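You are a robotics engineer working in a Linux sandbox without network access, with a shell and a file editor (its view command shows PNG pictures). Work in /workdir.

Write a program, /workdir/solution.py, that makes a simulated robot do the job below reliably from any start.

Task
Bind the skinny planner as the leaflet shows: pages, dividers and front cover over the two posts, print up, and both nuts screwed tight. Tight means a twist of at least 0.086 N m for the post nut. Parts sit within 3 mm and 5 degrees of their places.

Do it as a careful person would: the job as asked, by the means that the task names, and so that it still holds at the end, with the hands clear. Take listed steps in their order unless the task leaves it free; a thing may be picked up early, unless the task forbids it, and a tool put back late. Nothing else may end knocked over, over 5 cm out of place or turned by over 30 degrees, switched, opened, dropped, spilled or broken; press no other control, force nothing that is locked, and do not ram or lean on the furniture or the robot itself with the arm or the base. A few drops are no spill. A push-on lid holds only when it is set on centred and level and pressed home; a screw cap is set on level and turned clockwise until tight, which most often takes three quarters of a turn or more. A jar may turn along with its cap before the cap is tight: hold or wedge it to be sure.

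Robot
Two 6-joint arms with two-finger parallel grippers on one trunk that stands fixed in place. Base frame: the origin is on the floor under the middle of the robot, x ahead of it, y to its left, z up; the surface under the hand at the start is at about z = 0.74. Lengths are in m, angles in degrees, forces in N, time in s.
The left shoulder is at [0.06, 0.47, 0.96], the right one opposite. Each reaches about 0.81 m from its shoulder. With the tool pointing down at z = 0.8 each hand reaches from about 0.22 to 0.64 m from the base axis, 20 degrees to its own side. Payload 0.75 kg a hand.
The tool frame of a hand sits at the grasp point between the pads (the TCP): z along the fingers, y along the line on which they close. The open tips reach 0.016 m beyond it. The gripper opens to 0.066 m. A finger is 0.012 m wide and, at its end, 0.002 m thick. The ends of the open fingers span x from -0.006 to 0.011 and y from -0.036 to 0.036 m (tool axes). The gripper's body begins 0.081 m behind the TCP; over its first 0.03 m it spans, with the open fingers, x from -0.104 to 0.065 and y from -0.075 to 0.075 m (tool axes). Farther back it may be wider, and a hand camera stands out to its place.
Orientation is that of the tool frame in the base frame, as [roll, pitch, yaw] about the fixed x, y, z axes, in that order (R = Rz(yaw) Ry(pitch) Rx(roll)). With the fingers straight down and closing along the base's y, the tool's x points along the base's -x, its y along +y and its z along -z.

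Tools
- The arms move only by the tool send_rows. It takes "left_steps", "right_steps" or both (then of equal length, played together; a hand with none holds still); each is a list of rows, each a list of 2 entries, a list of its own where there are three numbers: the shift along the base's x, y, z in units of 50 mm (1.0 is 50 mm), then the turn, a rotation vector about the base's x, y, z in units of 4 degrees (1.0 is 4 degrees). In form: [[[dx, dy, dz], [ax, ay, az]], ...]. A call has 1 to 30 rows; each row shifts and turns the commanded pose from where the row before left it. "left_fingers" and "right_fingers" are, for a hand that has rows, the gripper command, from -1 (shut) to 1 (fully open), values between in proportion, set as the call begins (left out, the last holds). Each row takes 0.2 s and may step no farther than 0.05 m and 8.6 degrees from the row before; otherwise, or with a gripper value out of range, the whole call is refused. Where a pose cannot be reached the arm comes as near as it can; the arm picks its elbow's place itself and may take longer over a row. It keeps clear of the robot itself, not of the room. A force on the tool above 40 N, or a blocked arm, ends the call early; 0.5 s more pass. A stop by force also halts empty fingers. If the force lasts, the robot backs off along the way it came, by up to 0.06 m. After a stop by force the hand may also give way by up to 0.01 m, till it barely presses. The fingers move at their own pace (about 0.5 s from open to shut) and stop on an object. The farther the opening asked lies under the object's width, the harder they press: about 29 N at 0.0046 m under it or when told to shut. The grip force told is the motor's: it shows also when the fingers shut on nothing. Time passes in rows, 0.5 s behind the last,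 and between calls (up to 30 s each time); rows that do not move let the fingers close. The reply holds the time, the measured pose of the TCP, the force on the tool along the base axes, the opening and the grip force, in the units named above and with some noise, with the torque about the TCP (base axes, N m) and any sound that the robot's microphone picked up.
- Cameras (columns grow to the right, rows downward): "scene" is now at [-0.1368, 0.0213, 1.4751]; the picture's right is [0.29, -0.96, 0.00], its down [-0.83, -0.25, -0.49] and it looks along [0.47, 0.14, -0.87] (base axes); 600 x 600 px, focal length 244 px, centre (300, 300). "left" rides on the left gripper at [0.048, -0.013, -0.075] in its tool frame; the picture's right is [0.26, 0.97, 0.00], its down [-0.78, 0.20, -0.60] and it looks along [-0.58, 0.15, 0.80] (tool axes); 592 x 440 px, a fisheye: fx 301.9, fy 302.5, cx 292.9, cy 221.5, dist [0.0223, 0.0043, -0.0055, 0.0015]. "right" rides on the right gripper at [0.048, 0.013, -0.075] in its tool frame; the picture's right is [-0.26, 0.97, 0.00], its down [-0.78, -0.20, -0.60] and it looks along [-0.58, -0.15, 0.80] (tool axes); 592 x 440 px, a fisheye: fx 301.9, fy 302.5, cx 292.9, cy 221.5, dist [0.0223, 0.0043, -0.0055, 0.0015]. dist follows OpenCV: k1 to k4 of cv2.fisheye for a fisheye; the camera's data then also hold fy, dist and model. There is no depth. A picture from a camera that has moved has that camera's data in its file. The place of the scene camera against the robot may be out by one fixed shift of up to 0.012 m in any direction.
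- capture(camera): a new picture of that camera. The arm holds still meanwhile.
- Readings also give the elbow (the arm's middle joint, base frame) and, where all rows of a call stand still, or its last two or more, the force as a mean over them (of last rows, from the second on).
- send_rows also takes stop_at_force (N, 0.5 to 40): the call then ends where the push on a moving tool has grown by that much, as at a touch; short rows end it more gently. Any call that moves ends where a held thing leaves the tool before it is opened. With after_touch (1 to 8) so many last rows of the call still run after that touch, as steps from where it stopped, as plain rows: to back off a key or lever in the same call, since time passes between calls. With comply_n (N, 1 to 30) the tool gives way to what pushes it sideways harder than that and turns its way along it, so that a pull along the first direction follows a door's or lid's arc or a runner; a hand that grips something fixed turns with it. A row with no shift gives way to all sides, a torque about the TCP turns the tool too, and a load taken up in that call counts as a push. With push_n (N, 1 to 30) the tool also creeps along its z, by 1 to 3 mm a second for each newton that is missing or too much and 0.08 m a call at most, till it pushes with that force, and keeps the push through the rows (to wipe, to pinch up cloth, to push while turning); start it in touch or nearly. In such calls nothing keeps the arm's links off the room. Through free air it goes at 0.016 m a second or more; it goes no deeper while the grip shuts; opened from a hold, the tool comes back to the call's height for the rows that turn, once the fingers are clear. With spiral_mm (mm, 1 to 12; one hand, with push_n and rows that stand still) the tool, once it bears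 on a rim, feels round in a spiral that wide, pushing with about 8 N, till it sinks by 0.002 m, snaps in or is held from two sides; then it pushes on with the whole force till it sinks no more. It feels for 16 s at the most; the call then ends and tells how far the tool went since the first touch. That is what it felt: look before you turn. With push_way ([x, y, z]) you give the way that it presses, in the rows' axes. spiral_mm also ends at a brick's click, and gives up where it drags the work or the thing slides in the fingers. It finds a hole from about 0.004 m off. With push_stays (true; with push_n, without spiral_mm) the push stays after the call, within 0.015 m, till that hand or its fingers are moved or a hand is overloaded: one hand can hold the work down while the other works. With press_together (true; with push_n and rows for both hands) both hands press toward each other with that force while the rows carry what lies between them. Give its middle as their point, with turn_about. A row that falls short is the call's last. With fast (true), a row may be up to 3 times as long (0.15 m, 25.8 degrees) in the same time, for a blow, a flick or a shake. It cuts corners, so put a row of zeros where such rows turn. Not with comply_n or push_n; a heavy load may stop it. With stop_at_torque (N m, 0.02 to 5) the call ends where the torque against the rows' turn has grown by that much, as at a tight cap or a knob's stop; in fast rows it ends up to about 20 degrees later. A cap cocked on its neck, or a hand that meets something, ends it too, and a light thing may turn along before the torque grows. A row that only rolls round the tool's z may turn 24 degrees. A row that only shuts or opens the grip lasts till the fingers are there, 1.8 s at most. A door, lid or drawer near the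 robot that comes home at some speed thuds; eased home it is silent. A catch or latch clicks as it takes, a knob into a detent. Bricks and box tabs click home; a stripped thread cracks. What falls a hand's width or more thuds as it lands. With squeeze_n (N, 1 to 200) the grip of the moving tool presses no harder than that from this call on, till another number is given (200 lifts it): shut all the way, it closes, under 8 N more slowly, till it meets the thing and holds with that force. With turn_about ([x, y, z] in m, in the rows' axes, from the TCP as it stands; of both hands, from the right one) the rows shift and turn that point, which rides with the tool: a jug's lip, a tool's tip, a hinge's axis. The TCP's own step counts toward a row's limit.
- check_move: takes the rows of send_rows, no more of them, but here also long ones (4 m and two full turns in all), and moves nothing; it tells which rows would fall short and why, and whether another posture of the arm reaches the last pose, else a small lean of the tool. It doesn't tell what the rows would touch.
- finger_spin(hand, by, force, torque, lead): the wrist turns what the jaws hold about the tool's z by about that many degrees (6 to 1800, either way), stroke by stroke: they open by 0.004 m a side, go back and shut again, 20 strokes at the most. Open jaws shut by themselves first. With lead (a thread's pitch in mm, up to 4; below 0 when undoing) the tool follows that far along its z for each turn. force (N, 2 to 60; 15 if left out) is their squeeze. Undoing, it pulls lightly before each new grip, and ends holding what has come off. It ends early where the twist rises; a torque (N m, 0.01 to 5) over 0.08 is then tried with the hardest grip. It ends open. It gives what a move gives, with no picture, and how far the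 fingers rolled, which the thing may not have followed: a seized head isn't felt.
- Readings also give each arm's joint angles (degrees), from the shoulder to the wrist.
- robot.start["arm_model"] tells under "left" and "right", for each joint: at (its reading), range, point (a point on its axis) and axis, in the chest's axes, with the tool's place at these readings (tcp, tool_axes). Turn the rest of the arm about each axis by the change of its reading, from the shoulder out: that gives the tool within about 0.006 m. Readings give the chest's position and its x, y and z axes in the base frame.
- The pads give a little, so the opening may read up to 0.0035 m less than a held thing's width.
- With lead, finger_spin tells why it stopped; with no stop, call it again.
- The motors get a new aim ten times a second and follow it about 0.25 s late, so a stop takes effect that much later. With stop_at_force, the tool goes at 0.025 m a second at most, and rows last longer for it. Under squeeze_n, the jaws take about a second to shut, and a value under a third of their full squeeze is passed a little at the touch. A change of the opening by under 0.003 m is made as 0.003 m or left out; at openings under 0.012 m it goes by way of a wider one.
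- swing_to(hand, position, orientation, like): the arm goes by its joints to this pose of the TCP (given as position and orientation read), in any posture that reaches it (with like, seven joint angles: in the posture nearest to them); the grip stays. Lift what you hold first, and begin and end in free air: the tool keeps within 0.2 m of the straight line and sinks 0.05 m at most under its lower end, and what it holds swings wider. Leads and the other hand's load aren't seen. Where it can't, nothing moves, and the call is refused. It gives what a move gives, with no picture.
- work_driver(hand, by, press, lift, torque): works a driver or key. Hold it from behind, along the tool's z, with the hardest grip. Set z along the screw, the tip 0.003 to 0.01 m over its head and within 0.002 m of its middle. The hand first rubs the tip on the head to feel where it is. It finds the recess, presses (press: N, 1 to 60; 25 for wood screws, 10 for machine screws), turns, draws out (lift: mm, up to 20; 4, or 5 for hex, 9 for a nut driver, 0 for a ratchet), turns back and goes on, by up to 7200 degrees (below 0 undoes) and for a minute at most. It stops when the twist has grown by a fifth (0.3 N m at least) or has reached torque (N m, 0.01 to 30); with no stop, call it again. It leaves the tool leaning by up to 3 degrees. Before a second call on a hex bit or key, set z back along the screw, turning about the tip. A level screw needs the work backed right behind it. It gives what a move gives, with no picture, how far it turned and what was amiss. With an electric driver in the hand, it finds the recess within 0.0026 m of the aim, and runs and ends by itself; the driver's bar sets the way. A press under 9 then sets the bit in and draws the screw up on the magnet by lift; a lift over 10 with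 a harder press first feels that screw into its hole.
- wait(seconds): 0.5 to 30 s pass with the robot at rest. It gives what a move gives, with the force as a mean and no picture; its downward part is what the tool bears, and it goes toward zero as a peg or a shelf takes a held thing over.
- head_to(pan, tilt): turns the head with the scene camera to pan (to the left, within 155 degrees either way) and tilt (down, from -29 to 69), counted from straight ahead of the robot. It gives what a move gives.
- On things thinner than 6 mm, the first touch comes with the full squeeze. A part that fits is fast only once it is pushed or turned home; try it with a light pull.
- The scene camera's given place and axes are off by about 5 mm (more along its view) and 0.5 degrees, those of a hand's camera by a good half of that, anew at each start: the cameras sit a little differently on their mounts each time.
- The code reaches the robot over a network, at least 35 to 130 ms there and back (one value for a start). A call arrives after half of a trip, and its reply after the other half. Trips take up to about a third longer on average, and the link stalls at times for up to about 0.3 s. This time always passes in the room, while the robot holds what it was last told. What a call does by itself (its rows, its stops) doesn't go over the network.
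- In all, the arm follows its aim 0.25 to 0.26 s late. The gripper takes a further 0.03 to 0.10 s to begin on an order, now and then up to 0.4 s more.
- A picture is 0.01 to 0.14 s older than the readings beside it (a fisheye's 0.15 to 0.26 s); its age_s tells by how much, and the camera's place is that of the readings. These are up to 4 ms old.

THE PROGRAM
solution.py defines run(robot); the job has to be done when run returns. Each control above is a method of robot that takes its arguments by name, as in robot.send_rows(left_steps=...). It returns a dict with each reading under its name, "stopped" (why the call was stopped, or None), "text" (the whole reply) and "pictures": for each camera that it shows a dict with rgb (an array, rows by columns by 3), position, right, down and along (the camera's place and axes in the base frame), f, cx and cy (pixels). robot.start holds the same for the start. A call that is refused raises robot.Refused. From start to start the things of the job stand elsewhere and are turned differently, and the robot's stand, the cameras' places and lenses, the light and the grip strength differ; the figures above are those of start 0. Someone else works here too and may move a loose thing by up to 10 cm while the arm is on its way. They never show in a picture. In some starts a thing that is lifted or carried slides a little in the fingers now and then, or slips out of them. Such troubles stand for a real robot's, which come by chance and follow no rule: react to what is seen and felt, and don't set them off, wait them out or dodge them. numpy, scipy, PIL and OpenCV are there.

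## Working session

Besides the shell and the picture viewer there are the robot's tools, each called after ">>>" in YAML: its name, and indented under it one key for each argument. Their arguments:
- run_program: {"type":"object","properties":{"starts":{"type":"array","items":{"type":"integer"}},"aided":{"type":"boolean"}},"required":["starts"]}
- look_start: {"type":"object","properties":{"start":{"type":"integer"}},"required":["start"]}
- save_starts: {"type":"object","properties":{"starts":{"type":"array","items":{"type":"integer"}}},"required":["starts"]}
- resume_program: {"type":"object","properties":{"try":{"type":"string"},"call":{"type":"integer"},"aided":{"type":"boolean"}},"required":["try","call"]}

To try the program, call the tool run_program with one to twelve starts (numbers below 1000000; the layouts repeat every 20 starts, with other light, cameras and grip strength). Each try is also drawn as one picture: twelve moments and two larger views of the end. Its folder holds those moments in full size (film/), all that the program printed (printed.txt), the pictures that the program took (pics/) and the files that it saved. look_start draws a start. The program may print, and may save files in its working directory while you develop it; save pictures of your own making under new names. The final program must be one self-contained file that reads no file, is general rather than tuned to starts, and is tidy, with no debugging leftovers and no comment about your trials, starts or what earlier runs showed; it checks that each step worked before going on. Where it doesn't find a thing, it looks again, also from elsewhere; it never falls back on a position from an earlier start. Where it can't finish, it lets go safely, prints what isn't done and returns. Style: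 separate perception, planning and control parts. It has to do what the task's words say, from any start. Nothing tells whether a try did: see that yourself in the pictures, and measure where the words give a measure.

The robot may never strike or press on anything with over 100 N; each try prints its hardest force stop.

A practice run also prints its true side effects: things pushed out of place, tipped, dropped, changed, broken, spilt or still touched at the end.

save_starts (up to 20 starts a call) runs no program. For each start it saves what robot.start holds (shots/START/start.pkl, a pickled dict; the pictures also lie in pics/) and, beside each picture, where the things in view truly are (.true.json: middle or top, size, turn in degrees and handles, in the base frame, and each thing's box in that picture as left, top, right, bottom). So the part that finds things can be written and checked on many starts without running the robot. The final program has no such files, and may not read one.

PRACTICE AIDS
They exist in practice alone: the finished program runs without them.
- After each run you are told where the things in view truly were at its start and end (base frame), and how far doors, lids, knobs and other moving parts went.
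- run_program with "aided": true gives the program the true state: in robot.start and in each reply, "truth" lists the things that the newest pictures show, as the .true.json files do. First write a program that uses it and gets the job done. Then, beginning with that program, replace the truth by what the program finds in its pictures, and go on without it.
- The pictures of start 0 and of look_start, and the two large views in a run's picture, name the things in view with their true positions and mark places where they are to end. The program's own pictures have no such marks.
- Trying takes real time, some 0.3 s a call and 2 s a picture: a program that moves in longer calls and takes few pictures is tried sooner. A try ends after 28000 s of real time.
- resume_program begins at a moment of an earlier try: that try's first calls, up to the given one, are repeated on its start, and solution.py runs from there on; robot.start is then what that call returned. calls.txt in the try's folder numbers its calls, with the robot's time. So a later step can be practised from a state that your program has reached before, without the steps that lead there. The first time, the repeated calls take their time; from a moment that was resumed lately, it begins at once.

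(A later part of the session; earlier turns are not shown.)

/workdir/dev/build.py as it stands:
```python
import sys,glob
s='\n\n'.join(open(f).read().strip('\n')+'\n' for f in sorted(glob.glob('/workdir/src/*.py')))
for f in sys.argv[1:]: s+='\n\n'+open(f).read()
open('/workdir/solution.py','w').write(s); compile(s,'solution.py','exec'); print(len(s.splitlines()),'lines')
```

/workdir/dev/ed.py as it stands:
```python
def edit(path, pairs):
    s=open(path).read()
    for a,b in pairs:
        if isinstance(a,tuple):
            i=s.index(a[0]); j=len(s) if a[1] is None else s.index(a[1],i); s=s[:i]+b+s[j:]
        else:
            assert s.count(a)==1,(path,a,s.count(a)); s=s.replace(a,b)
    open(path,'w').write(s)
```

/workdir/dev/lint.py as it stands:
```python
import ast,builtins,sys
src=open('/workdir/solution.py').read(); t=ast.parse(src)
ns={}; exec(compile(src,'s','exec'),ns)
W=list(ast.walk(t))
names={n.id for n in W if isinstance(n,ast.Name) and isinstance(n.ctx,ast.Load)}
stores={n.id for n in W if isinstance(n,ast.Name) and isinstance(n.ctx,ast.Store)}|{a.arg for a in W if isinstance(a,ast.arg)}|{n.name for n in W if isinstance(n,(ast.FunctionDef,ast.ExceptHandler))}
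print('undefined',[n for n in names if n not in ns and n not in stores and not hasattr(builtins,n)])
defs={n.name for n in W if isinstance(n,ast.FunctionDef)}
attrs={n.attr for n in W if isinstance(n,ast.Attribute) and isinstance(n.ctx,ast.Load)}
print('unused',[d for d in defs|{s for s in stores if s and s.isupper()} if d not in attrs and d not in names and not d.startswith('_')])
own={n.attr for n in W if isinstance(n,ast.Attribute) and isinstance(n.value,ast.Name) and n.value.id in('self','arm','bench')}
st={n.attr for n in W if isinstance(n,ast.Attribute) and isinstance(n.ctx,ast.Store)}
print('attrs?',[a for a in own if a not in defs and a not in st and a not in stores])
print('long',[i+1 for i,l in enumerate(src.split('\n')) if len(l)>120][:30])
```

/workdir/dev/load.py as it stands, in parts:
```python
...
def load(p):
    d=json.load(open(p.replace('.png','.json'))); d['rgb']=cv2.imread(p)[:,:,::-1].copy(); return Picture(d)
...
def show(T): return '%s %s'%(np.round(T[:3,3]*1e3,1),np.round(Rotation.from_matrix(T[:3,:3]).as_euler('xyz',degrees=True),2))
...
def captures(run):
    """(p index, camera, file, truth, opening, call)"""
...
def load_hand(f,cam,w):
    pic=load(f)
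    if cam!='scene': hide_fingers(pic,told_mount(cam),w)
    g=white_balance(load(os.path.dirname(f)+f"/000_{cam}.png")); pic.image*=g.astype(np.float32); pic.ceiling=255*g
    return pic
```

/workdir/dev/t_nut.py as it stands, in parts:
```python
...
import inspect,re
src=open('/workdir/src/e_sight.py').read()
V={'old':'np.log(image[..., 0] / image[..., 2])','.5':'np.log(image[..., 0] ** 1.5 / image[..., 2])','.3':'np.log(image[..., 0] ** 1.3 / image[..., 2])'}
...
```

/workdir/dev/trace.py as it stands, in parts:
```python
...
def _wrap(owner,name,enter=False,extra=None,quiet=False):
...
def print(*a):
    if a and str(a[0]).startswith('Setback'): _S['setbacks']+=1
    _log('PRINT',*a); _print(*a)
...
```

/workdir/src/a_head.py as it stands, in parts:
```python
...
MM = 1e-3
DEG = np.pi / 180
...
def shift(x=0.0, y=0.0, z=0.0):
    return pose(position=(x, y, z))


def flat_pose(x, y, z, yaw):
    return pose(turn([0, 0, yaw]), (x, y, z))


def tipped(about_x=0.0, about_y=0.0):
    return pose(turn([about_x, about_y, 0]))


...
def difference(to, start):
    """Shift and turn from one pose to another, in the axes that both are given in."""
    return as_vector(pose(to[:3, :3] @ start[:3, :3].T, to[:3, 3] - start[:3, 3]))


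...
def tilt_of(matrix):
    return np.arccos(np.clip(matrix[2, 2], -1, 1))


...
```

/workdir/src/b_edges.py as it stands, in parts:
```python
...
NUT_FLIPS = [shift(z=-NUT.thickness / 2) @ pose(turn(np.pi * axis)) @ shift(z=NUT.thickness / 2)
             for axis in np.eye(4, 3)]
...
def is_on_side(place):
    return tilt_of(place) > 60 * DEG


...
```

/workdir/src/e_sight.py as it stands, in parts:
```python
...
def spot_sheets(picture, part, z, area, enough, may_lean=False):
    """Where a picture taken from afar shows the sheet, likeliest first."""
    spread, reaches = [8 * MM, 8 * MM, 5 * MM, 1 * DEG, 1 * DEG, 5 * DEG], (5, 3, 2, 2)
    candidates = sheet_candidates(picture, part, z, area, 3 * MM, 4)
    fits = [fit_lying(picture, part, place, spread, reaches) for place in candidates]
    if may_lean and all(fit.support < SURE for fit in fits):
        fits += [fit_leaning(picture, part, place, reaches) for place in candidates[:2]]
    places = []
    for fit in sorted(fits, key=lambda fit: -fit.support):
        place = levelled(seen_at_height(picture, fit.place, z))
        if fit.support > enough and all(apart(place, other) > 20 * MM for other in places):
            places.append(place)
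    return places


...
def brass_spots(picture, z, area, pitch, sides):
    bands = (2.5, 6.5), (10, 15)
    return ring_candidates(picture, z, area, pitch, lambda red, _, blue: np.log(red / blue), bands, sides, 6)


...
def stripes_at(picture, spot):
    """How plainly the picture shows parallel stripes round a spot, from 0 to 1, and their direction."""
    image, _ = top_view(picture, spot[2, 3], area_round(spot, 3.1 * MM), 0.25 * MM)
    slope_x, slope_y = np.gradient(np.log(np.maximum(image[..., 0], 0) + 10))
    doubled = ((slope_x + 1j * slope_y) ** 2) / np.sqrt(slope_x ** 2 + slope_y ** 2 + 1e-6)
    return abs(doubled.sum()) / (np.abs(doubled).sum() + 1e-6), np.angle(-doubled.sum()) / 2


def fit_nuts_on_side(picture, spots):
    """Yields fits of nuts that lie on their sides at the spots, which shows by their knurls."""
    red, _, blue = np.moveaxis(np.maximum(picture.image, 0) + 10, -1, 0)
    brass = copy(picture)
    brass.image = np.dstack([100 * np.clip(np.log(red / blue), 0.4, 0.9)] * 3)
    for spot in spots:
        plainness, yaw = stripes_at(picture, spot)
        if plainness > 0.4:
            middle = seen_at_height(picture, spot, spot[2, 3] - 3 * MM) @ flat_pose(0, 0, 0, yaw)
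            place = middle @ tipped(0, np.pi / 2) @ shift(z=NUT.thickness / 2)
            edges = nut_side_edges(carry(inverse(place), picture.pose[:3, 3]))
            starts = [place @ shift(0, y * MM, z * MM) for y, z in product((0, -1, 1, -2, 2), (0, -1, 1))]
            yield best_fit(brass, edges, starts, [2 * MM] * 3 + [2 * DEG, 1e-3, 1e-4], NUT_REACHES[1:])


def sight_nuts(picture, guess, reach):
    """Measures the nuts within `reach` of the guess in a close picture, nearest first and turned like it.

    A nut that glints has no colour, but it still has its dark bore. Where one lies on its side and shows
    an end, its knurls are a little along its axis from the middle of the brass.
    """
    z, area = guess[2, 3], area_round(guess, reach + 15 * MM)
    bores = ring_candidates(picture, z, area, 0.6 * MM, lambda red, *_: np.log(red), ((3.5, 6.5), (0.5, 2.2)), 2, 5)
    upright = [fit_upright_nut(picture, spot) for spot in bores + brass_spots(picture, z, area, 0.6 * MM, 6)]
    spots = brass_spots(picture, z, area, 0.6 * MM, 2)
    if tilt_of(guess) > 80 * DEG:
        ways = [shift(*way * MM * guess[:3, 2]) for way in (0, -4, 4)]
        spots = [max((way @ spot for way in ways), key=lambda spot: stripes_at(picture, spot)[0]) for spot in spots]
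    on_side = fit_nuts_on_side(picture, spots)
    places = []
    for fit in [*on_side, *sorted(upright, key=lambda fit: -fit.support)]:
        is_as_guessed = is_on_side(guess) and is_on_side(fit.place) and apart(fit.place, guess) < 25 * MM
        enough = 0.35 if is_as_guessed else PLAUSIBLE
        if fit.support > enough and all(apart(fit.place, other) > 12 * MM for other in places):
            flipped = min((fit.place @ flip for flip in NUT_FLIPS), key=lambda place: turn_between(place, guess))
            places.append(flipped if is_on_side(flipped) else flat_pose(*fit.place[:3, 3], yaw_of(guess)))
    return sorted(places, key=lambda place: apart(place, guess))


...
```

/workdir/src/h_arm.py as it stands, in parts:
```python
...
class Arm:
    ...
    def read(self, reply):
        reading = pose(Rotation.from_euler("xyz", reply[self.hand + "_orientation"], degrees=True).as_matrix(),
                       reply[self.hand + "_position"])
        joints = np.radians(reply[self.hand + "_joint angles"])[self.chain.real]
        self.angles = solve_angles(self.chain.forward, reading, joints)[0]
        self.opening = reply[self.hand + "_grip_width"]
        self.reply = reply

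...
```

View /workdir/m.png

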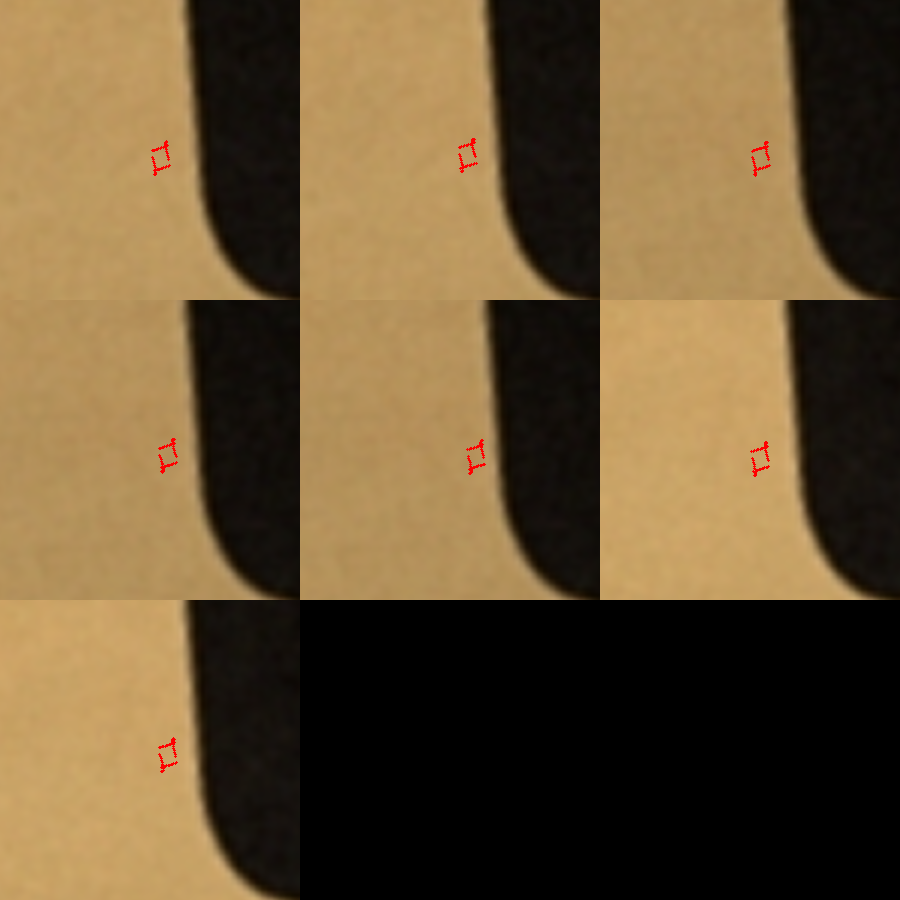

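```bash
cd /workdir; cat > /tmp/e.py <<'EOF'
exec(open('dev/ed.py').read())
edit('src/e_sight.py',[
(("    spots = brass_spots(picture, z, area, 0.6 * MM, 2)\n","    places = []\n    for fit in [*on_side"),
"""    probes = [shift(*way * MM * guess[:3, 2]) for way in ((0, -3.5, 3.5) if tilt_of(guess) > 80 * DEG else (0,))]
    on_side = fit_nuts_on_side(picture, brass_spots(picture, z, area, 0.6 * MM, 2), probes)
"""),
("def fit_nuts_on_side(picture, spots):","def fit_nuts_on_side(picture, spots, probes):"),
("which shows by their knurls.","which shows by knurls at one of the probes."),
("        plainness, yaw = stripes_at(picture, spot)\n","        plainness, yaw = max(stripes_at(picture, probe @ spot) for probe in probes)\n"),
("places.append(flipped if is_on_side(flipped) else","places.append(flipped if is_on_side(fit.place) else"),
])
EOF
python /tmp/e.py; cat > dev/t_side.py <<'EOF'
exec(open('/workdir/dev/load.py').read())
C=captures('029_start621')
g=flat_pose(.3254,.5562,.7533,-15*DEG)@tipped(0,np.pi/2)
for p in (169,171,187,189,191):
    _,cam,f,T,w,_=C[p-1]
    pic=load_hand(f,cam,w)
    for gg in (g,g@NUT_FLIPS[0]): print(p,[show(x) for x in sight_nuts(pic,gg,.11)])
EOF
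python dev/t_side.py; sed -n 220,260p src/e_sight.py; cat dev/t_side2.py | head -30
```

```text
169 ['[325.4 556.2 750.2] [ -1.11  90.   -14.25]']
169 ['[315.6 558.5 750.3] [  0.22  90.   166.69]']
171 ['[313.2 552.2 750.3] [-179.93   90.    166.85]']
171 ['[303.2 554.6 750.8] [ -0.14  90.   166.72]']
187 ['[313.  552.1 750.9] [-179.89   90.    165.38]']
187 ['[303.3 555.5 751.3] [ -0.09  90.   165.27]']
189 ['[325.6 555.8 750.6] [179.9   90.   166.64]']
189 ['[315.8 558.1 750.6] [ -0.09  90.   166.59]']
191 ['[312.9 552.3 750.9] [-179.86   90.    165.56]']
191 ['[303.8 554.7 750.1] [  0.16  90.   165.85]']
    return abs(doubled.sum()) / (np.abs(doubled).sum() + 1e-6), np.angle(-doubled.sum()) / 2


def fit_nuts_on_side(picture, spots, probes):
    """Yields fits of nuts that lie on their sides at the spots, which shows by knurls at one of the probes."""
    red, _, blue = np.moveaxis(np.maximum(picture.image, 0) + 10, -1, 0)
    brass = copy(picture)
    brass.image = np.dstack([100 * np.clip(np.log(red / blue), 0.4, 0.9)] * 3)
    for spot in spots:
        plainness, yaw = max(stripes_at(picture, probe @ spot) for probe in probes)
        if plainness > 0.4:
            middle = seen_at_height(picture, spot, spot[2, 3] - 3 * MM) @ flat_pose(0, 0, 0, yaw)
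            place = middle @ tipped(0, np.pi / 2) @ shift(z=NUT.thickness / 2)
            edges = nut_side_edges(carry(inverse(place), picture.pose[:3, 3]))
            starts = [place @ shift(0, y * MM, z * MM) for y, z in product((0, -1, 1, -2, 2), (0, -1, 1))]
            yield best_fit(brass, edges, starts, [2 * MM] * 3 + [2 * DEG, 1e-3, 1e-4], NUT_REACHES[1:])


def sight_nuts(picture, guess, reach):
    """Measures the nuts within `reach` of the guess in a close picture, nearest first and turned like it.

    A nut that glints has no colour, but it still has its dark bore. Where one lies on its side and shows
    an end, its knurls are a little along its axis from the middle of the brass.
    """
    z, area = guess[2, 3], area_round(guess, reach + 15 * MM)
    bores = ring_candidates(picture, z, area, 0.6 * MM, lambda red, *_: np.log(red), ((3.5, 6.5), (0.5, 2.2)), 2, 5)
    upright = [fit_upright_nut(picture, spot) for spot in bores + brass_spots(picture, z, area, 0.6 * MM, 6)]
    probes = [shift(*way * MM * guess[:3, 2]) for way in ((0, -3.5, 3.5) if tilt_of(guess) > 80 * DEG else (0,))]
    on_side = fit_nuts_on_side(picture, brass_spots(picture, z, area, 0.6 * MM, 2), probes)
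    places = []
    for fit in [*on_side, *sorted(upright, key=lambda fit: -fit.support)]:
        is_as_guessed = is_on_side(guess) and is_on_side(fit.place) and apart(fit.place, guess) < 25 * MM
        enough = 0.35 if is_as_guessed else PLAUSIBLE
        if fit.support > enough and all(apart(fit.place, other) > 12 * MM for other in places):
            flipped = min((fit.place @ flip for flip in NUT_FLIPS), key=lambda place: turn_between(place, guess))
            places.append(flipped if is_on_side(fit.place) else flat_pose(*fit.place[:3, 3], yaw_of(guess)))
    return sorted(places, key=lambda place: apart(place, guess))


def shows_nut(picture, place):
    """Whether the top face of a nut at this place would have the colour or the glint of brass."""
exec(open('/workdir/dev/load.py').read())
cv2.setNumThreads(1)
ims=[]
for run,ps in (('024_start501',(86,88)),('024_start509',(102,104,134,136,144,146,148,150,152))):
    for (p,cam,f,T,w,i) in captures(run):
        if p not in ps or cam=='scene': continue
        N=[t for t in T if t['name']=='post nut' and t['tilt']>45]
        if not N: print(run,p,'no lying nut'); continue
        pic=load_hand(f,cam,w); g=flat_pose(*N[0]['centre'][:2],.7533,0)
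        S=brass_spots(pic,g[2,3],area_round(g,.125),.6*MM,2)
        near=[s for s in S if apart(s,g)<.04]
        o=[]
        for s in near:
            c,yaw=stripes_at(pic,s); l=list(fit_nuts_on_side(pic,[s]))
            o.append('c%.2f yaw%.0f'%(c,yaw/DEG)+(' sup%.2f'%l[0].support if l else ''))
            u=pic.pixels_of(s[None,:3,3])[0].round().astype(int)
            im=cv2.resize(pic.image.clip(0,255).astype(np.uint8),None,fx=8,fy=8,interpolation=cv2.INTER_CUBIC)
            if l:
                T_=inverse(pic.pose)@l[0].place
                im=overlay(pic,T_,nut_side_edges(carry(inverse(l[0].place),pic.pose[:3,3])),im,8)
            ims.append(im[max(0,u[1]*8-160):u[1]*8+160,max(0,u[0]*8-160):u[0]*8+160])
        print(run,p,'eye',pic.pose[:3,3].round(3),len(S),o)
tile(ims,5)
```

```bash
cd /workdir; python dev/build.py; python dev/lint.py; cat > dev/x18.py <<'EOF'
_wrap(Arm,'descend',False,lambda A,goal,a:'err %s'%(difference(A.tool,goal)[:3]*1e3))
_wrap(Binder,'comes_off',True,_st)
_CAP_T=3300
EOF
python dev/build.py dev/trace.py dev/x18.py
```

```text
2291 lines
undefined []
unused ['run']
attrs? []
long []
2413 lines
```

>>> run_program:
  starts: [652,653,654,655,656,657,658,659,660,661,664,671]
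  aided: true

```text
start 652: the program ran to its end; ended at 1725 s after 1063 calls; force stops 0; side effects: none; picture: runs/032_start652/film.png
truly, at the start (base frame, m): back cover middle [0.406, 0.179, 0.757], turned -63.0 degrees; note page block middle [0.377, 0.41, 0.76], turned -91.0 degrees; teal tab divider middle [0.415, -0.175, 0.759], turned -93.0 degrees; week page block middle [0.375, 0.324, 0.76], turned -91.0 degrees; orange tab divider middle [0.424, -0.004, 0.759], turned -93.0 degrees; month page block middle [0.379, 0.496, 0.76], turned -91.0 degrees; striped front cover middle [0.414, -0.089, 0.759], turned -93.0 degrees; post nut middle [0.29, 0.4, 0.751], turned 108.0 degrees; post nut middle [0.309, -0.084, 0.751], turned 87.0 degrees; cover tray middle [0.399, -0.088, 0.749], turned -93.0 degrees; page tray middle [0.362, 0.41, 0.749], turned -91.0 degrees
truly, at the end (base frame, m): back cover middle [0.4, 0.218, 0.757], turned -161.0 degrees; note page block middle [0.4, 0.217, 0.745], turned -162.0 degrees; teal tab divider middle [0.401, 0.212, 0.749], turned -162.0 degrees; week page block middle [0.399, 0.218, 0.753], turned -162.0 degrees; orange tab divider middle [0.401, 0.212, 0.757], turned -162.0 degrees; month page block middle [0.4, 0.217, 0.761], turned -162.0 degrees; striped front cover middle [0.4, 0.217, 0.765], turned -162.0 degrees; post nut middle [0.406, 0.258, 0.772], turned -115.0 degrees; post nut middle [0.429, 0.19, 0.772], turned -108.0 degrees; page tray middle [0.362, 0.413, 0.749], turned -91.0 degrees; folded teal t-shirt middle [0.58, -0.504, 0.771], turned -89.0 degrees; folded teal t-shirt middle [0.59, -0.5, 0.75], turned -91.0 degrees; cover tray middle [0.398, -0.086, 0.749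], turned -93.0 degrees
The planner is bound and both nuts are tight.

start 653: the program ran to its end; ended at 2716 s after 1709 calls; force stops 0; side effects: none; picture: runs/032_start653/film.png
truly, at the start (base frame, m): back cover middle [0.404, 0.14, 0.757], turned -134.0 degrees; note page block middle [0.417, 0.408, 0.76], turned -89.0 degrees; teal tab divider middle [0.408, -0.192, 0.759], turned -87.0 degrees; week page block middle [0.419, 0.322, 0.76], turned -89.0 degrees; orange tab divider middle [0.398, -0.021, 0.759], turned -87.0 degrees; month page block middle [0.416, 0.494, 0.76], turned -89.0 degrees; striped front cover middle [0.397, -0.107, 0.759], turned -87.0 degrees; post nut middle [0.317, 0.379, 0.751], turned -133.0 degrees; post nut middle [0.293, -0.113, 0.751], turned 93.0 degrees; cover tray middle [0.382, -0.108, 0.749], turned -87.0 degrees; planner leaflet middle [0.681, 0.171, 0.873], turned -89.0 degrees; page tray middle [0.402, 0.408, 0.749], turned -89.0 degrees
truly, at the end (base frame, m): back cover middle [0.394, 0.177, 0.757], turned 159.0 degrees; note page block middle [0.395, 0.177, 0.745], turned 158.0 degrees; teal tab divider middle [0.392, 0.171, 0.749], turned 158.0 degrees; week page block middle [0.395, 0.177, 0.753], turned 158.0 degrees; orange tab divider middle [0.393, 0.172, 0.757], turned 158.0 degrees; month page block middle [0.395, 0.177, 0.761], turned 158.0 degrees; striped front cover middle [0.395, 0.177, 0.765], turned 158.0 degrees; post nut middle [0.424, 0.204, 0.772], turned 42.0 degrees; post nut middle [0.398, 0.137, 0.772], turned -57.0 degrees; page tray middle [0.402, 0.408, 0.749], turned -89.0 degrees; folded teal t-shirt middle [0.58, -0.455, 0.771], turned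 -89.0 degrees; cover tray middle [0.385, -0.109, 0.749], turned -87.0 degrees; folded teal t-shirt middle [0.59, -0.451, 0.75], turned -91.0 degrees
Setback: the front cover sits askew between the fingers.
Setback: the nut didn't go onto its post.
Setback: the nut didn't go onto its post.
Setback: the nut didn't go onto its post.
Setback: the nut didn't go onto its post.
The planner is bound and both nuts are tight.

start 654: the program ran to its end; ended at 1725 s after 1139 calls; force stops 0; side effects: none; picture: runs/032_start654/film.png
truly, at the start (base frame, m): back cover middle [0.301, 0.241, 0.757], turned -95.0 degrees; note page block middle [0.351, 0.458, 0.76], turned -81.0 degrees; teal tab divider middle [0.374, -0.176, 0.759], turned -84.0 degrees; week page block middle [0.365, 0.374, 0.76], turned -81.0 degrees; orange tab divider middle [0.356, -0.005, 0.759], turned -84.0 degrees; month page block middle [0.338, 0.543, 0.76], turned -81.0 degrees; striped front cover middle [0.359, -0.091, 0.759], turned -84.0 degrees; post nut middle [0.246, 0.371, 0.751], turned -147.0 degrees; post nut middle [0.255, -0.101, 0.751], turned 96.0 degrees; cover tray middle [0.345, -0.093, 0.749], turned -84.0 degrees; planner leaflet middle [0.613, 0.23, 0.873], turned -90.0 degrees; page tray middle [0.336, 0.456, 0.749], turned -81.0 degrees; folded teal t-shirt middle [0.53, -0.405, 0.771], turned -89.0 degrees; folded teal t-shirt middle [0.54, -0.401, 0.75], turned -91.0 degrees
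truly, at the end (base frame, m): back cover middle [0.311, 0.267, 0.757], turned 175.0 degrees; teal tab divider middle [0.309, 0.261, 0.749], turned 175.0 degrees; orange tab divider middle [0.309, 0.261, 0.757], turned 175.0 degrees; month page block middle [0.31, 0.267, 0.761], turned 175.0 degrees; striped front cover middle [0.31, 0.267, 0.765], turned 175.0 degrees; post nut middle [0.332, 0.301, 0.772], turned -46.0 degrees; post nut middle [0.326, 0.229, 0.772], turned -42.0 degrees; page tray middle [0.335, 0.465, 0.749], turned -83.0 degrees; folded teal t-shirt middle [0.53, -0.405, 0.771], turned -89.0 degrees; folded teal t-shirt middle [0.54, -0.401, 0.75], turned -91.0 degrees; planner leaflet middle [0.613, 0.23, 0.873], turned -90.0 degrees; cover tray middle [0.344, -0.093, 0.749], turned -84.0 degrees
Setback: the orange divider sits askew between the fingers.
The planner is bound and both nuts are tight.

start 655: the program ran to its end; ended at 1850 s after 1151 calls; force stops 0; side effects: none; picture: runs/032_start655/film.png
truly, at the start (base frame, m): back cover middle [0.366, 0.223, 0.757], turned -94.0 degrees; note page block middle [0.354, 0.507, 0.76], turned -89.0 degrees; teal tab divider middle [0.364, -0.134, 0.759], turned -91.0 degrees; week page block middle [0.356, 0.421, 0.76], turned -89.0 degrees; orange tab divider middle [0.366, 0.038, 0.759], turned -91.0 degrees; month page block middle [0.352, 0.593, 0.76], turned -89.0 degrees; striped front cover middle [0.36, -0.048, 0.759], turned -91.0 degrees; post nut middle [0.246, 0.426, 0.751], turned 0.0 degrees; post nut middle [0.241, -0.066, 0.751], turned 13.0 degrees; planner leaflet middle [0.626, 0.237, 0.873], turned -96.0 degrees; cover tray middle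 [0.345, -0.047, 0.749], turned -91.0 degrees; page tray middle [0.339, 0.507, 0.749], turned -89.0 degrees; folded teal t-shirt middle [0.53, -0.404, 0.771], turned -89.0 degrees; folded teal t-shirt middle [0.54, -0.4, 0.75], turned -91.0 degrees
truly, at the end (base frame, m): back cover middle [0.356, 0.253, 0.757], turned 136.0 degrees; teal tab divider middle [0.352, 0.25, 0.749], turned 136.0 degrees; week page block middle [0.357, 0.253, 0.753], turned 136.0 degrees; orange tab divider middle [0.352, 0.25, 0.757], turned 135.0 degrees; month page block middle [0.356, 0.254, 0.761], turned 135.0 degrees; striped front cover middle [0.356, 0.254, 0.765], turned 135.0 degrees; post nut middle [0.394, 0.266, 0.772], turned 80.0 degrees; post nut middle [0.344, 0.214, 0.772], turned 136.0 degrees; page tray middle [0.339, 0.507, 0.749], turned -89.0 degrees; folded teal t-shirt middle [0.53, -0.404, 0.771], turned -89.0 degrees; folded teal t-shirt middle [0.54, -0.4, 0.75], turned -91.0 degrees; planner leaflet middle [0.626, 0.237, 0.873], turned -96.0 degrees; cover tray middle [0.345, -0.047, 0.749], turned -91.0 degrees
The planner is bound and both nuts are tight.

start 656: the program ran to its end; ended at 1690 s after 1064 calls; force stops 0; side effects: none; picture: runs/032_start656/film.png
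truly, at the start (base frame, m): back cover middle [0.418, 0.218, 0.757], turned 32.0 degrees; note page block middle [0.413, 0.445, 0.76], turned -96.0 degrees; teal tab divider middle [0.385, -0.132, 0.759], turned -94.0 degrees; week page block middle [0.404, 0.359, 0.76], turned -96.0 degrees; orange tab divider middle [0.396, 0.039, 0.759], turned -94.0 degrees; month page block middle [0.422, 0.53, 0.76], turned -96.0 degrees; striped front cover middle [0.385, -0.046, 0.759], turned -94.0 degrees; post nut middle [0.3, 0.386, 0.751], turned 20.0 degrees; post nut middle [0.28, -0.039, 0.751], turned 86.0 degrees; cover tray middle [0.37, -0.045, 0.749], turned -94.0 degrees; planner leaflet middle [0.678, 0.177, 0.873], turned -92.0 degrees; page tray middle [0.398, 0.446, 0.749], turned -96.0 degrees
truly, at the end (base frame, m): back cover middle [0.357, 0.27, 0.757], turned -122.0 degrees; teal tab divider middle [0.363, 0.268, 0.749], turned -121.0 degrees; orange tab divider middle [0.363, 0.268, 0.757], turned -121.0 degrees; striped front cover middle [0.358, 0.27, 0.765], turned -121.0 degrees; post nut middle [0.336, 0.305, 0.772], turned 95.0 degrees; post nut middle [0.397, 0.267, 0.772], turned -150.0 degrees; page tray middle [0.398, 0.449, 0.749], turned -96.0 degrees; folded teal t-shirt middle [0.58, -0.455, 0.771], turned -89.0 degrees; folded teal t-shirt middle [0.59, -0.451, 0.75], turned -91.0 degrees; cover tray middle [0.37, -0.045, 0.749], turned -94.0 degrees
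The planner is bound and both nuts are tight.

start 657: the program ran to its end; ended at 2367 s after 1497 calls; force stops 0; side effects: none; picture: runs/032_start657/film.png
truly, at the start (base frame, m): back cover middle [0.413, 0.135, 0.757], turned 41.0 degrees; note page block middle [0.458, 0.387, 0.76], turned -98.0 degrees; teal tab divider middle [0.447, -0.224, 0.759], turned -88.0 degrees; week page block middle [0.446, 0.302, 0.76], turned -98.0 degrees; orange tab divider middle [0.441, -0.052, 0.759], turned -88.0 degrees; month page block middle [0.47, 0.472, 0.76], turned -98.0 degrees; striped front cover middle [0.438, -0.138, 0.759], turned -88.0 degrees; post nut middle [0.354, 0.402, 0.751], turned 82.0 degrees; post nut middle [0.323, -0.125, 0.751], turned 136.0 degrees; cover tray middle [0.423, -0.138, 0.749], turned -88.0 degrees
truly, at the end (base frame, m): back cover middle [0.407, 0.202, 0.757], turned -141.0 degrees; note page block middle [0.408, 0.202, 0.745], turned -141.0 degrees; teal tab divider middle [0.411, 0.198, 0.749], turned -141.0 degrees; week page block middle [0.407, 0.203, 0.753], turned -141.0 degrees; orange tab divider middle [0.411, 0.198, 0.757], turned -141.0 degrees; month page block middle [0.408, 0.202, 0.761], turned -141.0 degrees; striped front cover middle [0.408, 0.202, 0.765], turned -141.0 degrees; post nut middle [0.399, 0.242, 0.772], turned 111.0 degrees; post nut middle [0.444, 0.186, 0.772], turned -110.0 degrees; page tray middle [0.443, 0.39, 0.749], turned -98.0 degrees; cover tray middle [0.423, -0.136, 0.749], turned -88.0 degrees; folded teal t-shirt middle [0.63, -0.504, 0.771], turned -89.0 degrees; folded teal t-shirt middle [0.64, -0.5, 0.75], turned -91.0 degrees
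The planner is bound and both nuts are tight.

start 658: the program ran to its end; ended at 1609 s after 1076 calls; force stops 0; side effects: none; picture: runs/032_start658/film.png
truly, at the start (base frame, m): back cover middle [0.358, 0.274, 0.757], turned 101.0 degrees; note page block middle [0.344, 0.522, 0.76], turned -95.0 degrees; teal tab divider middle [0.358, -0.051, 0.759], turned -83.0 degrees; week page block middle [0.336, 0.437, 0.76], turned -95.0 degrees; orange tab divider middle [0.339, 0.12, 0.759], turned -83.0 degrees; month page block middle [0.351, 0.608, 0.76], turned -95.0 degrees; striped front cover middle [0.343, 0.033, 0.759], turned -83.0 degrees; post nut middle [0.251, 0.413, 0.751], turned 177.0 degrees; post nut middle [0.248, 0.033, 0.751], turned -97.0 degrees; cover tray middle [0.328, 0.032, 0.749], turned -83.0 degrees; page tray middle [0.329, 0.524, 0.749], turned -95.0 degrees; planner leaflet middle [0.636, 0.291, 0.873], turned -93.0 degrees
truly, at the end (base frame, m): back cover middle [0.3, 0.353, 0.757], turned -121.0 degrees; note page block middle [0.299, 0.353, 0.745], turned -122.0 degrees; teal tab divider middle [0.304, 0.35, 0.749], turned -122.0 degrees; week page block middle [0.3, 0.353, 0.753], turned -123.0 degrees; orange tab divider middle [0.305, 0.35, 0.757], turned -123.0 degrees; month page block middle [0.3, 0.353, 0.761], turned -123.0 degrees; striped front cover middle [0.3, 0.353, 0.765], turned -123.0 degrees; post nut middle [0.279, 0.388, 0.772], turned -114.0 degrees; post nut middle [0.34, 0.35, 0.772], turned 6.0 degrees; page tray middle [0.329, 0.533, 0.749], turned -95.0 degrees; folded teal t-shirt middle [0.53, -0.354, 0.771], turned -89.0 degrees; folded teal t-shirt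 middle [0.54, -0.35, 0.75], turned -91.0 degrees; planner leaflet middle [0.636, 0.291, 0.873], turned -93.0 degrees; cover tray middle [0.328, 0.032, 0.749], turned -83.0 degrees
The planner is bound and both nuts are tight.

start 659: the program ran to its end; ended at 1855 s after 1213 calls; force stops 0; side effects: none; picture: runs/032_start659/film.png
truly, at the start (base frame, m): back cover middle [0.351, 0.135, 0.757], turned -24.0 degrees; note page block middle [0.399, 0.5, 0.76], turned -101.0 degrees; teal tab divider middle [0.422, -0.191, 0.759], turned -92.0 degrees; week page block middle [0.383, 0.415, 0.76], turned -101.0 degrees; orange tab divider middle [0.429, -0.019, 0.759], turned -92.0 degrees; month page block middle [0.414, 0.584, 0.76], turned -101.0 degrees; striped front cover middle [0.42, -0.105, 0.759], turned -92.0 degrees; post nut middle [0.295, 0.519, 0.751], turned 79.0 degrees; post nut middle [0.315, -0.101, 0.751], turned 88.0 degrees; cover tray middle [0.405, -0.104, 0.749], turned -92.0 degrees; folded teal t-shirt middle [0.58, -0.454, 0.771], turned -89.0 degrees; planner leaflet middle [0.693, 0.175, 0.873], turned -90.0 degrees; folded teal t-shirt middle [0.59, -0.45, 0.75], turned -91.0 degrees
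truly, at the end (base frame, m): back cover middle [0.357, 0.225, 0.757], turned 162.0 degrees; teal tab divider middle [0.356, 0.221, 0.749], turned 161.0 degrees; orange tab divider middle [0.356, 0.221, 0.757], turned 161.0 degrees; month page block middle [0.358, 0.226, 0.761], turned 161.0 degrees; striped front cover middle [0.358, 0.227, 0.765], turned 161.0 degrees; post nut middle [0.386, 0.254, 0.772], turned 96.0 degrees; post nut middle [0.364, 0.185, 0.772], turned -167.0 degrees; page tray middle [0.384, 0.503, 0.749], turned -101.0 degrees; folded teal t-shirt middle [0.58, -0.454, 0.771], turned -89.0 degrees; folded teal t-shirt middle [0.59, -0.45, 0.75], turned -91.0 degrees; cover tray middle [0.405, -0.104, 0.749], turned -92.0 degrees
The planner is bound and both nuts are tight.

start 660: the program ran to its end; ended at 1762 s after 1207 calls; force stops 0; side effects: none; picture: runs/032_start660/film.png
truly, at the start (base frame, m): back cover middle [0.342, 0.254, 0.757], turned -20.0 degrees; note page block middle [0.325, 0.515, 0.76], turned -92.0 degrees; teal tab divider middle [0.344, -0.141, 0.759], turned -95.0 degrees; week page block middle [0.322, 0.429, 0.76], turned -92.0 degrees; orange tab divider middle [0.358, 0.031, 0.759], turned -95.0 degrees; month page block middle [0.327, 0.601, 0.76], turned -92.0 degrees; striped front cover middle [0.345, -0.055, 0.759], turned -95.0 degrees; post nut middle [0.227, 0.422, 0.751], turned -62.0 degrees; post nut middle [0.241, -0.046, 0.751], turned 85.0 degrees; cover tray middle [0.33, -0.053, 0.749], turned -95.0 degrees; planner leaflet middle [0.645, 0.236, 0.873], turned -100.0 degrees; folded teal t-shirt middle [0.53, -0.405, 0.771], turned -89.0 degrees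; folded teal t-shirt middle [0.54, -0.401, 0.75], turned -91.0 degrees; page tray middle [0.31, 0.515, 0.749], turned -92.0 degrees
truly, at the end (base frame, m): back cover middle [0.347, 0.288, 0.757], turned -147.0 degrees; teal tab divider middle [0.351, 0.285, 0.749], turned -147.0 degrees; orange tab divider middle [0.352, 0.283, 0.757], turned -147.0 degrees; striped front cover middle [0.349, 0.288, 0.765], turned -147.0 degrees; post nut middle [0.382, 0.268, 0.772], turned 38.0 degrees; post nut middle [0.343, 0.329, 0.772], turned -169.0 degrees; page tray middle [0.31, 0.515, 0.749], turned -92.0 degrees; folded teal t-shirt middle [0.53, -0.405, 0.771], turned -89.0 degrees; folded teal t-shirt middle [0.54, -0.401, 0.75], turned -91.0 degrees; cover tray middle [0.33, -0.053, 0.749], turned -95.0 degrees; planner leaflet middle [0.645, 0.236, 0.873], turned -100.0 degrees
Setback: the front cover didn't go onto the posts.
Setback: the fingers didn't get down round the nut.
The planner is bound and both nuts are tight.

start 661: the program ran to its end; ended at 1636 s after 1078 calls; force stops 0; side effects: none; picture: runs/032_start661/film.png
truly, at the start (base frame, m): back cover middle [0.439, 0.24, 0.757], turned 125.0 degrees; note page block middle [0.387, 0.571, 0.76], turned -97.0 degrees; teal tab divider middle [0.385, -0.123, 0.759], turned -87.0 degrees; week page block middle [0.377, 0.486, 0.76], turned -97.0 degrees; orange tab divider middle [0.376, 0.049, 0.759], turned -87.0 degrees; month page block middle [0.398, 0.657, 0.76], turned -97.0 degrees; striped front cover middle [0.375, -0.037, 0.759], turned -87.0 degrees; post nut middle [0.286, 0.523, 0.751], turned -22.0 degrees; post nut middle [0.287, -0.033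, 0.751], turned 138.0 degrees; planner leaflet middle [0.686, 0.274, 0.873], turned -82.0 degrees; cover tray middle [0.36, -0.038, 0.749], turned -87.0 degrees; page tray middle [0.372, 0.573, 0.749], turned -97.0 degrees
truly, at the end (base frame, m): back cover middle [0.466, 0.267, 0.757], turned 65.0 degrees; teal tab divider middle [0.46, 0.269, 0.749], turned 64.0 degrees; orange tab divider middle [0.461, 0.269, 0.757], turned 65.0 degrees; striped front cover middle [0.467, 0.266, 0.765], turned 65.0 degrees; post nut middle [0.491, 0.235, 0.772], turned 136.0 degrees; post nut middle [0.426, 0.266, 0.772], turned -18.0 degrees; page tray middle [0.372, 0.573, 0.749], turned -97.0 degrees; folded teal t-shirt middle [0.58, -0.355, 0.771], turned -89.0 degrees; folded teal t-shirt middle [0.59, -0.351, 0.75], turned -91.0 degrees; planner leaflet middle [0.686, 0.274, 0.873], turned -82.0 degrees; cover tray middle [0.36, -0.038, 0.749], turned -87.0 degrees
The planner is bound and both nuts are tight.

start 664: the program ran to its end; ended at 2015 s after 1232 calls; force stops 0; side effects: none; picture: runs/032_start664/film.png
truly, at the start (base frame, m): back cover middle [0.448, 0.162, 0.757], turned -100.0 degrees; note page block middle [0.397, 0.43, 0.76], turned -88.0 degrees; teal tab divider middle [0.399, -0.21, 0.759], turned -83.0 degrees; week page block middle [0.399, 0.344, 0.76], turned -88.0 degrees; orange tab divider middle [0.379, -0.039, 0.759], turned -83.0 degrees; month page block middle [0.394, 0.516, 0.76], turned -88.0 degrees; striped front cover middle [0.384, -0.125, 0.759], turned -83.0 degrees; post nut middle [0.282, 0.386, 0.751], turned 23.0 degrees; post nut middle [0.279, -0.137, 0.751], turned 97.0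 degrees; cover tray middle [0.369, -0.127, 0.749], turned -83.0 degrees; planner leaflet middle [0.677, 0.18, 0.873], turned -91.0 degrees
truly, at the end (base frame, m): back cover middle [0.425, 0.216, 0.757], turned 161.0 degrees; note page block middle [0.425, 0.216, 0.745], turned 160.0 degrees; teal tab divider middle [0.423, 0.211, 0.749], turned 161.0 degrees; week page block middle [0.426, 0.217, 0.753], turned 160.0 degrees; orange tab divider middle [0.424, 0.21, 0.757], turned 160.0 degrees; month page block middle [0.425, 0.217, 0.761], turned 160.0 degrees; striped front cover middle [0.425, 0.218, 0.765], turned 160.0 degrees; post nut middle [0.455, 0.244, 0.772], turned 155.0 degrees; post nut middle [0.431, 0.176, 0.772], turned -127.0 degrees; page tray middle [0.382, 0.429, 0.749], turned -88.0 degrees; cover tray middle [0.369, -0.127, 0.749], turned -83.0 degrees; folded teal t-shirt middle [0.58, -0.455, 0.771], turned -89.0 degrees; folded teal t-shirt middle [0.59, -0.451, 0.75], turned -91.0 degrees
The planner is bound and both nuts are tight.

start 671: the program ran to its end; ended at 1959 s after 1214 calls; force stops 0; side effects: none; picture: runs/032_start671/film.png
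truly, at the start (base frame, m): back cover middle [0.309, 0.19, 0.757], turned 97.0 degrees; note page block middle [0.362, 0.445, 0.76], turned -87.0 degrees; teal tab divider middle [0.34, -0.215, 0.759], turned -95.0 degrees; week page block middle [0.367, 0.359, 0.76], turned -87.0 degrees; orange tab divider middle [0.355, -0.044, 0.759], turned -95.0 degrees; month page block middle [0.358, 0.531, 0.76], turned -87.0 degrees; striped front cover middle [0.342, -0.129, 0.759], turned -95.0 degrees; post nut middle [0.278, 0.339, 0.751], turned -152.0 degrees; post nut middle [0.237, -0.12, 0.751], turned 85.0 degrees; cover tray middle [0.327, -0.128, 0.749], turned -95.0 degrees; folded teal t-shirt middle [0.53, -0.455, 0.771], turned -89.0 degrees; folded teal t-shirt middle [0.54, -0.451, 0.75], turned -91.0 degrees; planner leaflet middle [0.645, 0.169, 0.873], turned -88.0 degrees; page tray middle [0.347, 0.444, 0.749], turned -87.0 degrees
truly, at the end (base frame, m): back cover middle [0.347, 0.24, 0.757], turned -22.0 degrees; note page block middle [0.346, 0.241, 0.745], turned -21.0 degrees; teal tab divider middle [0.349, 0.246, 0.749], turned -22.0 degrees; week page block middle [0.346, 0.241, 0.753], turned -22.0 degrees; orange tab divider middle [0.348, 0.247, 0.757], turned -22.0 degrees; month page block middle [0.346, 0.241, 0.761], turned -22.0 degrees; striped front cover middle [0.346, 0.242, 0.765], turned -22.0 degrees; post nut middle [0.316, 0.214, 0.772], turned -1.0 degrees; post nut middle [0.343, 0.281, 0.772], turned -28.0 degrees; page tray middle [0.347, 0.445, 0.749], turned -87.0 degrees; folded teal t-shirt middle [0.53, -0.455, 0.771], turned -89.0 degrees; folded teal t-shirt middle [0.54, -0.451, 0.75], turned -91.0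 degrees; cover tray middle [0.328, -0.126, 0.749], turned -95.0 degrees
Setback: the teal divider sits askew between the fingers.
Setback: the month pages isn't in the fingers as it was taken.
The planner is bound and both nuts are tight.
```

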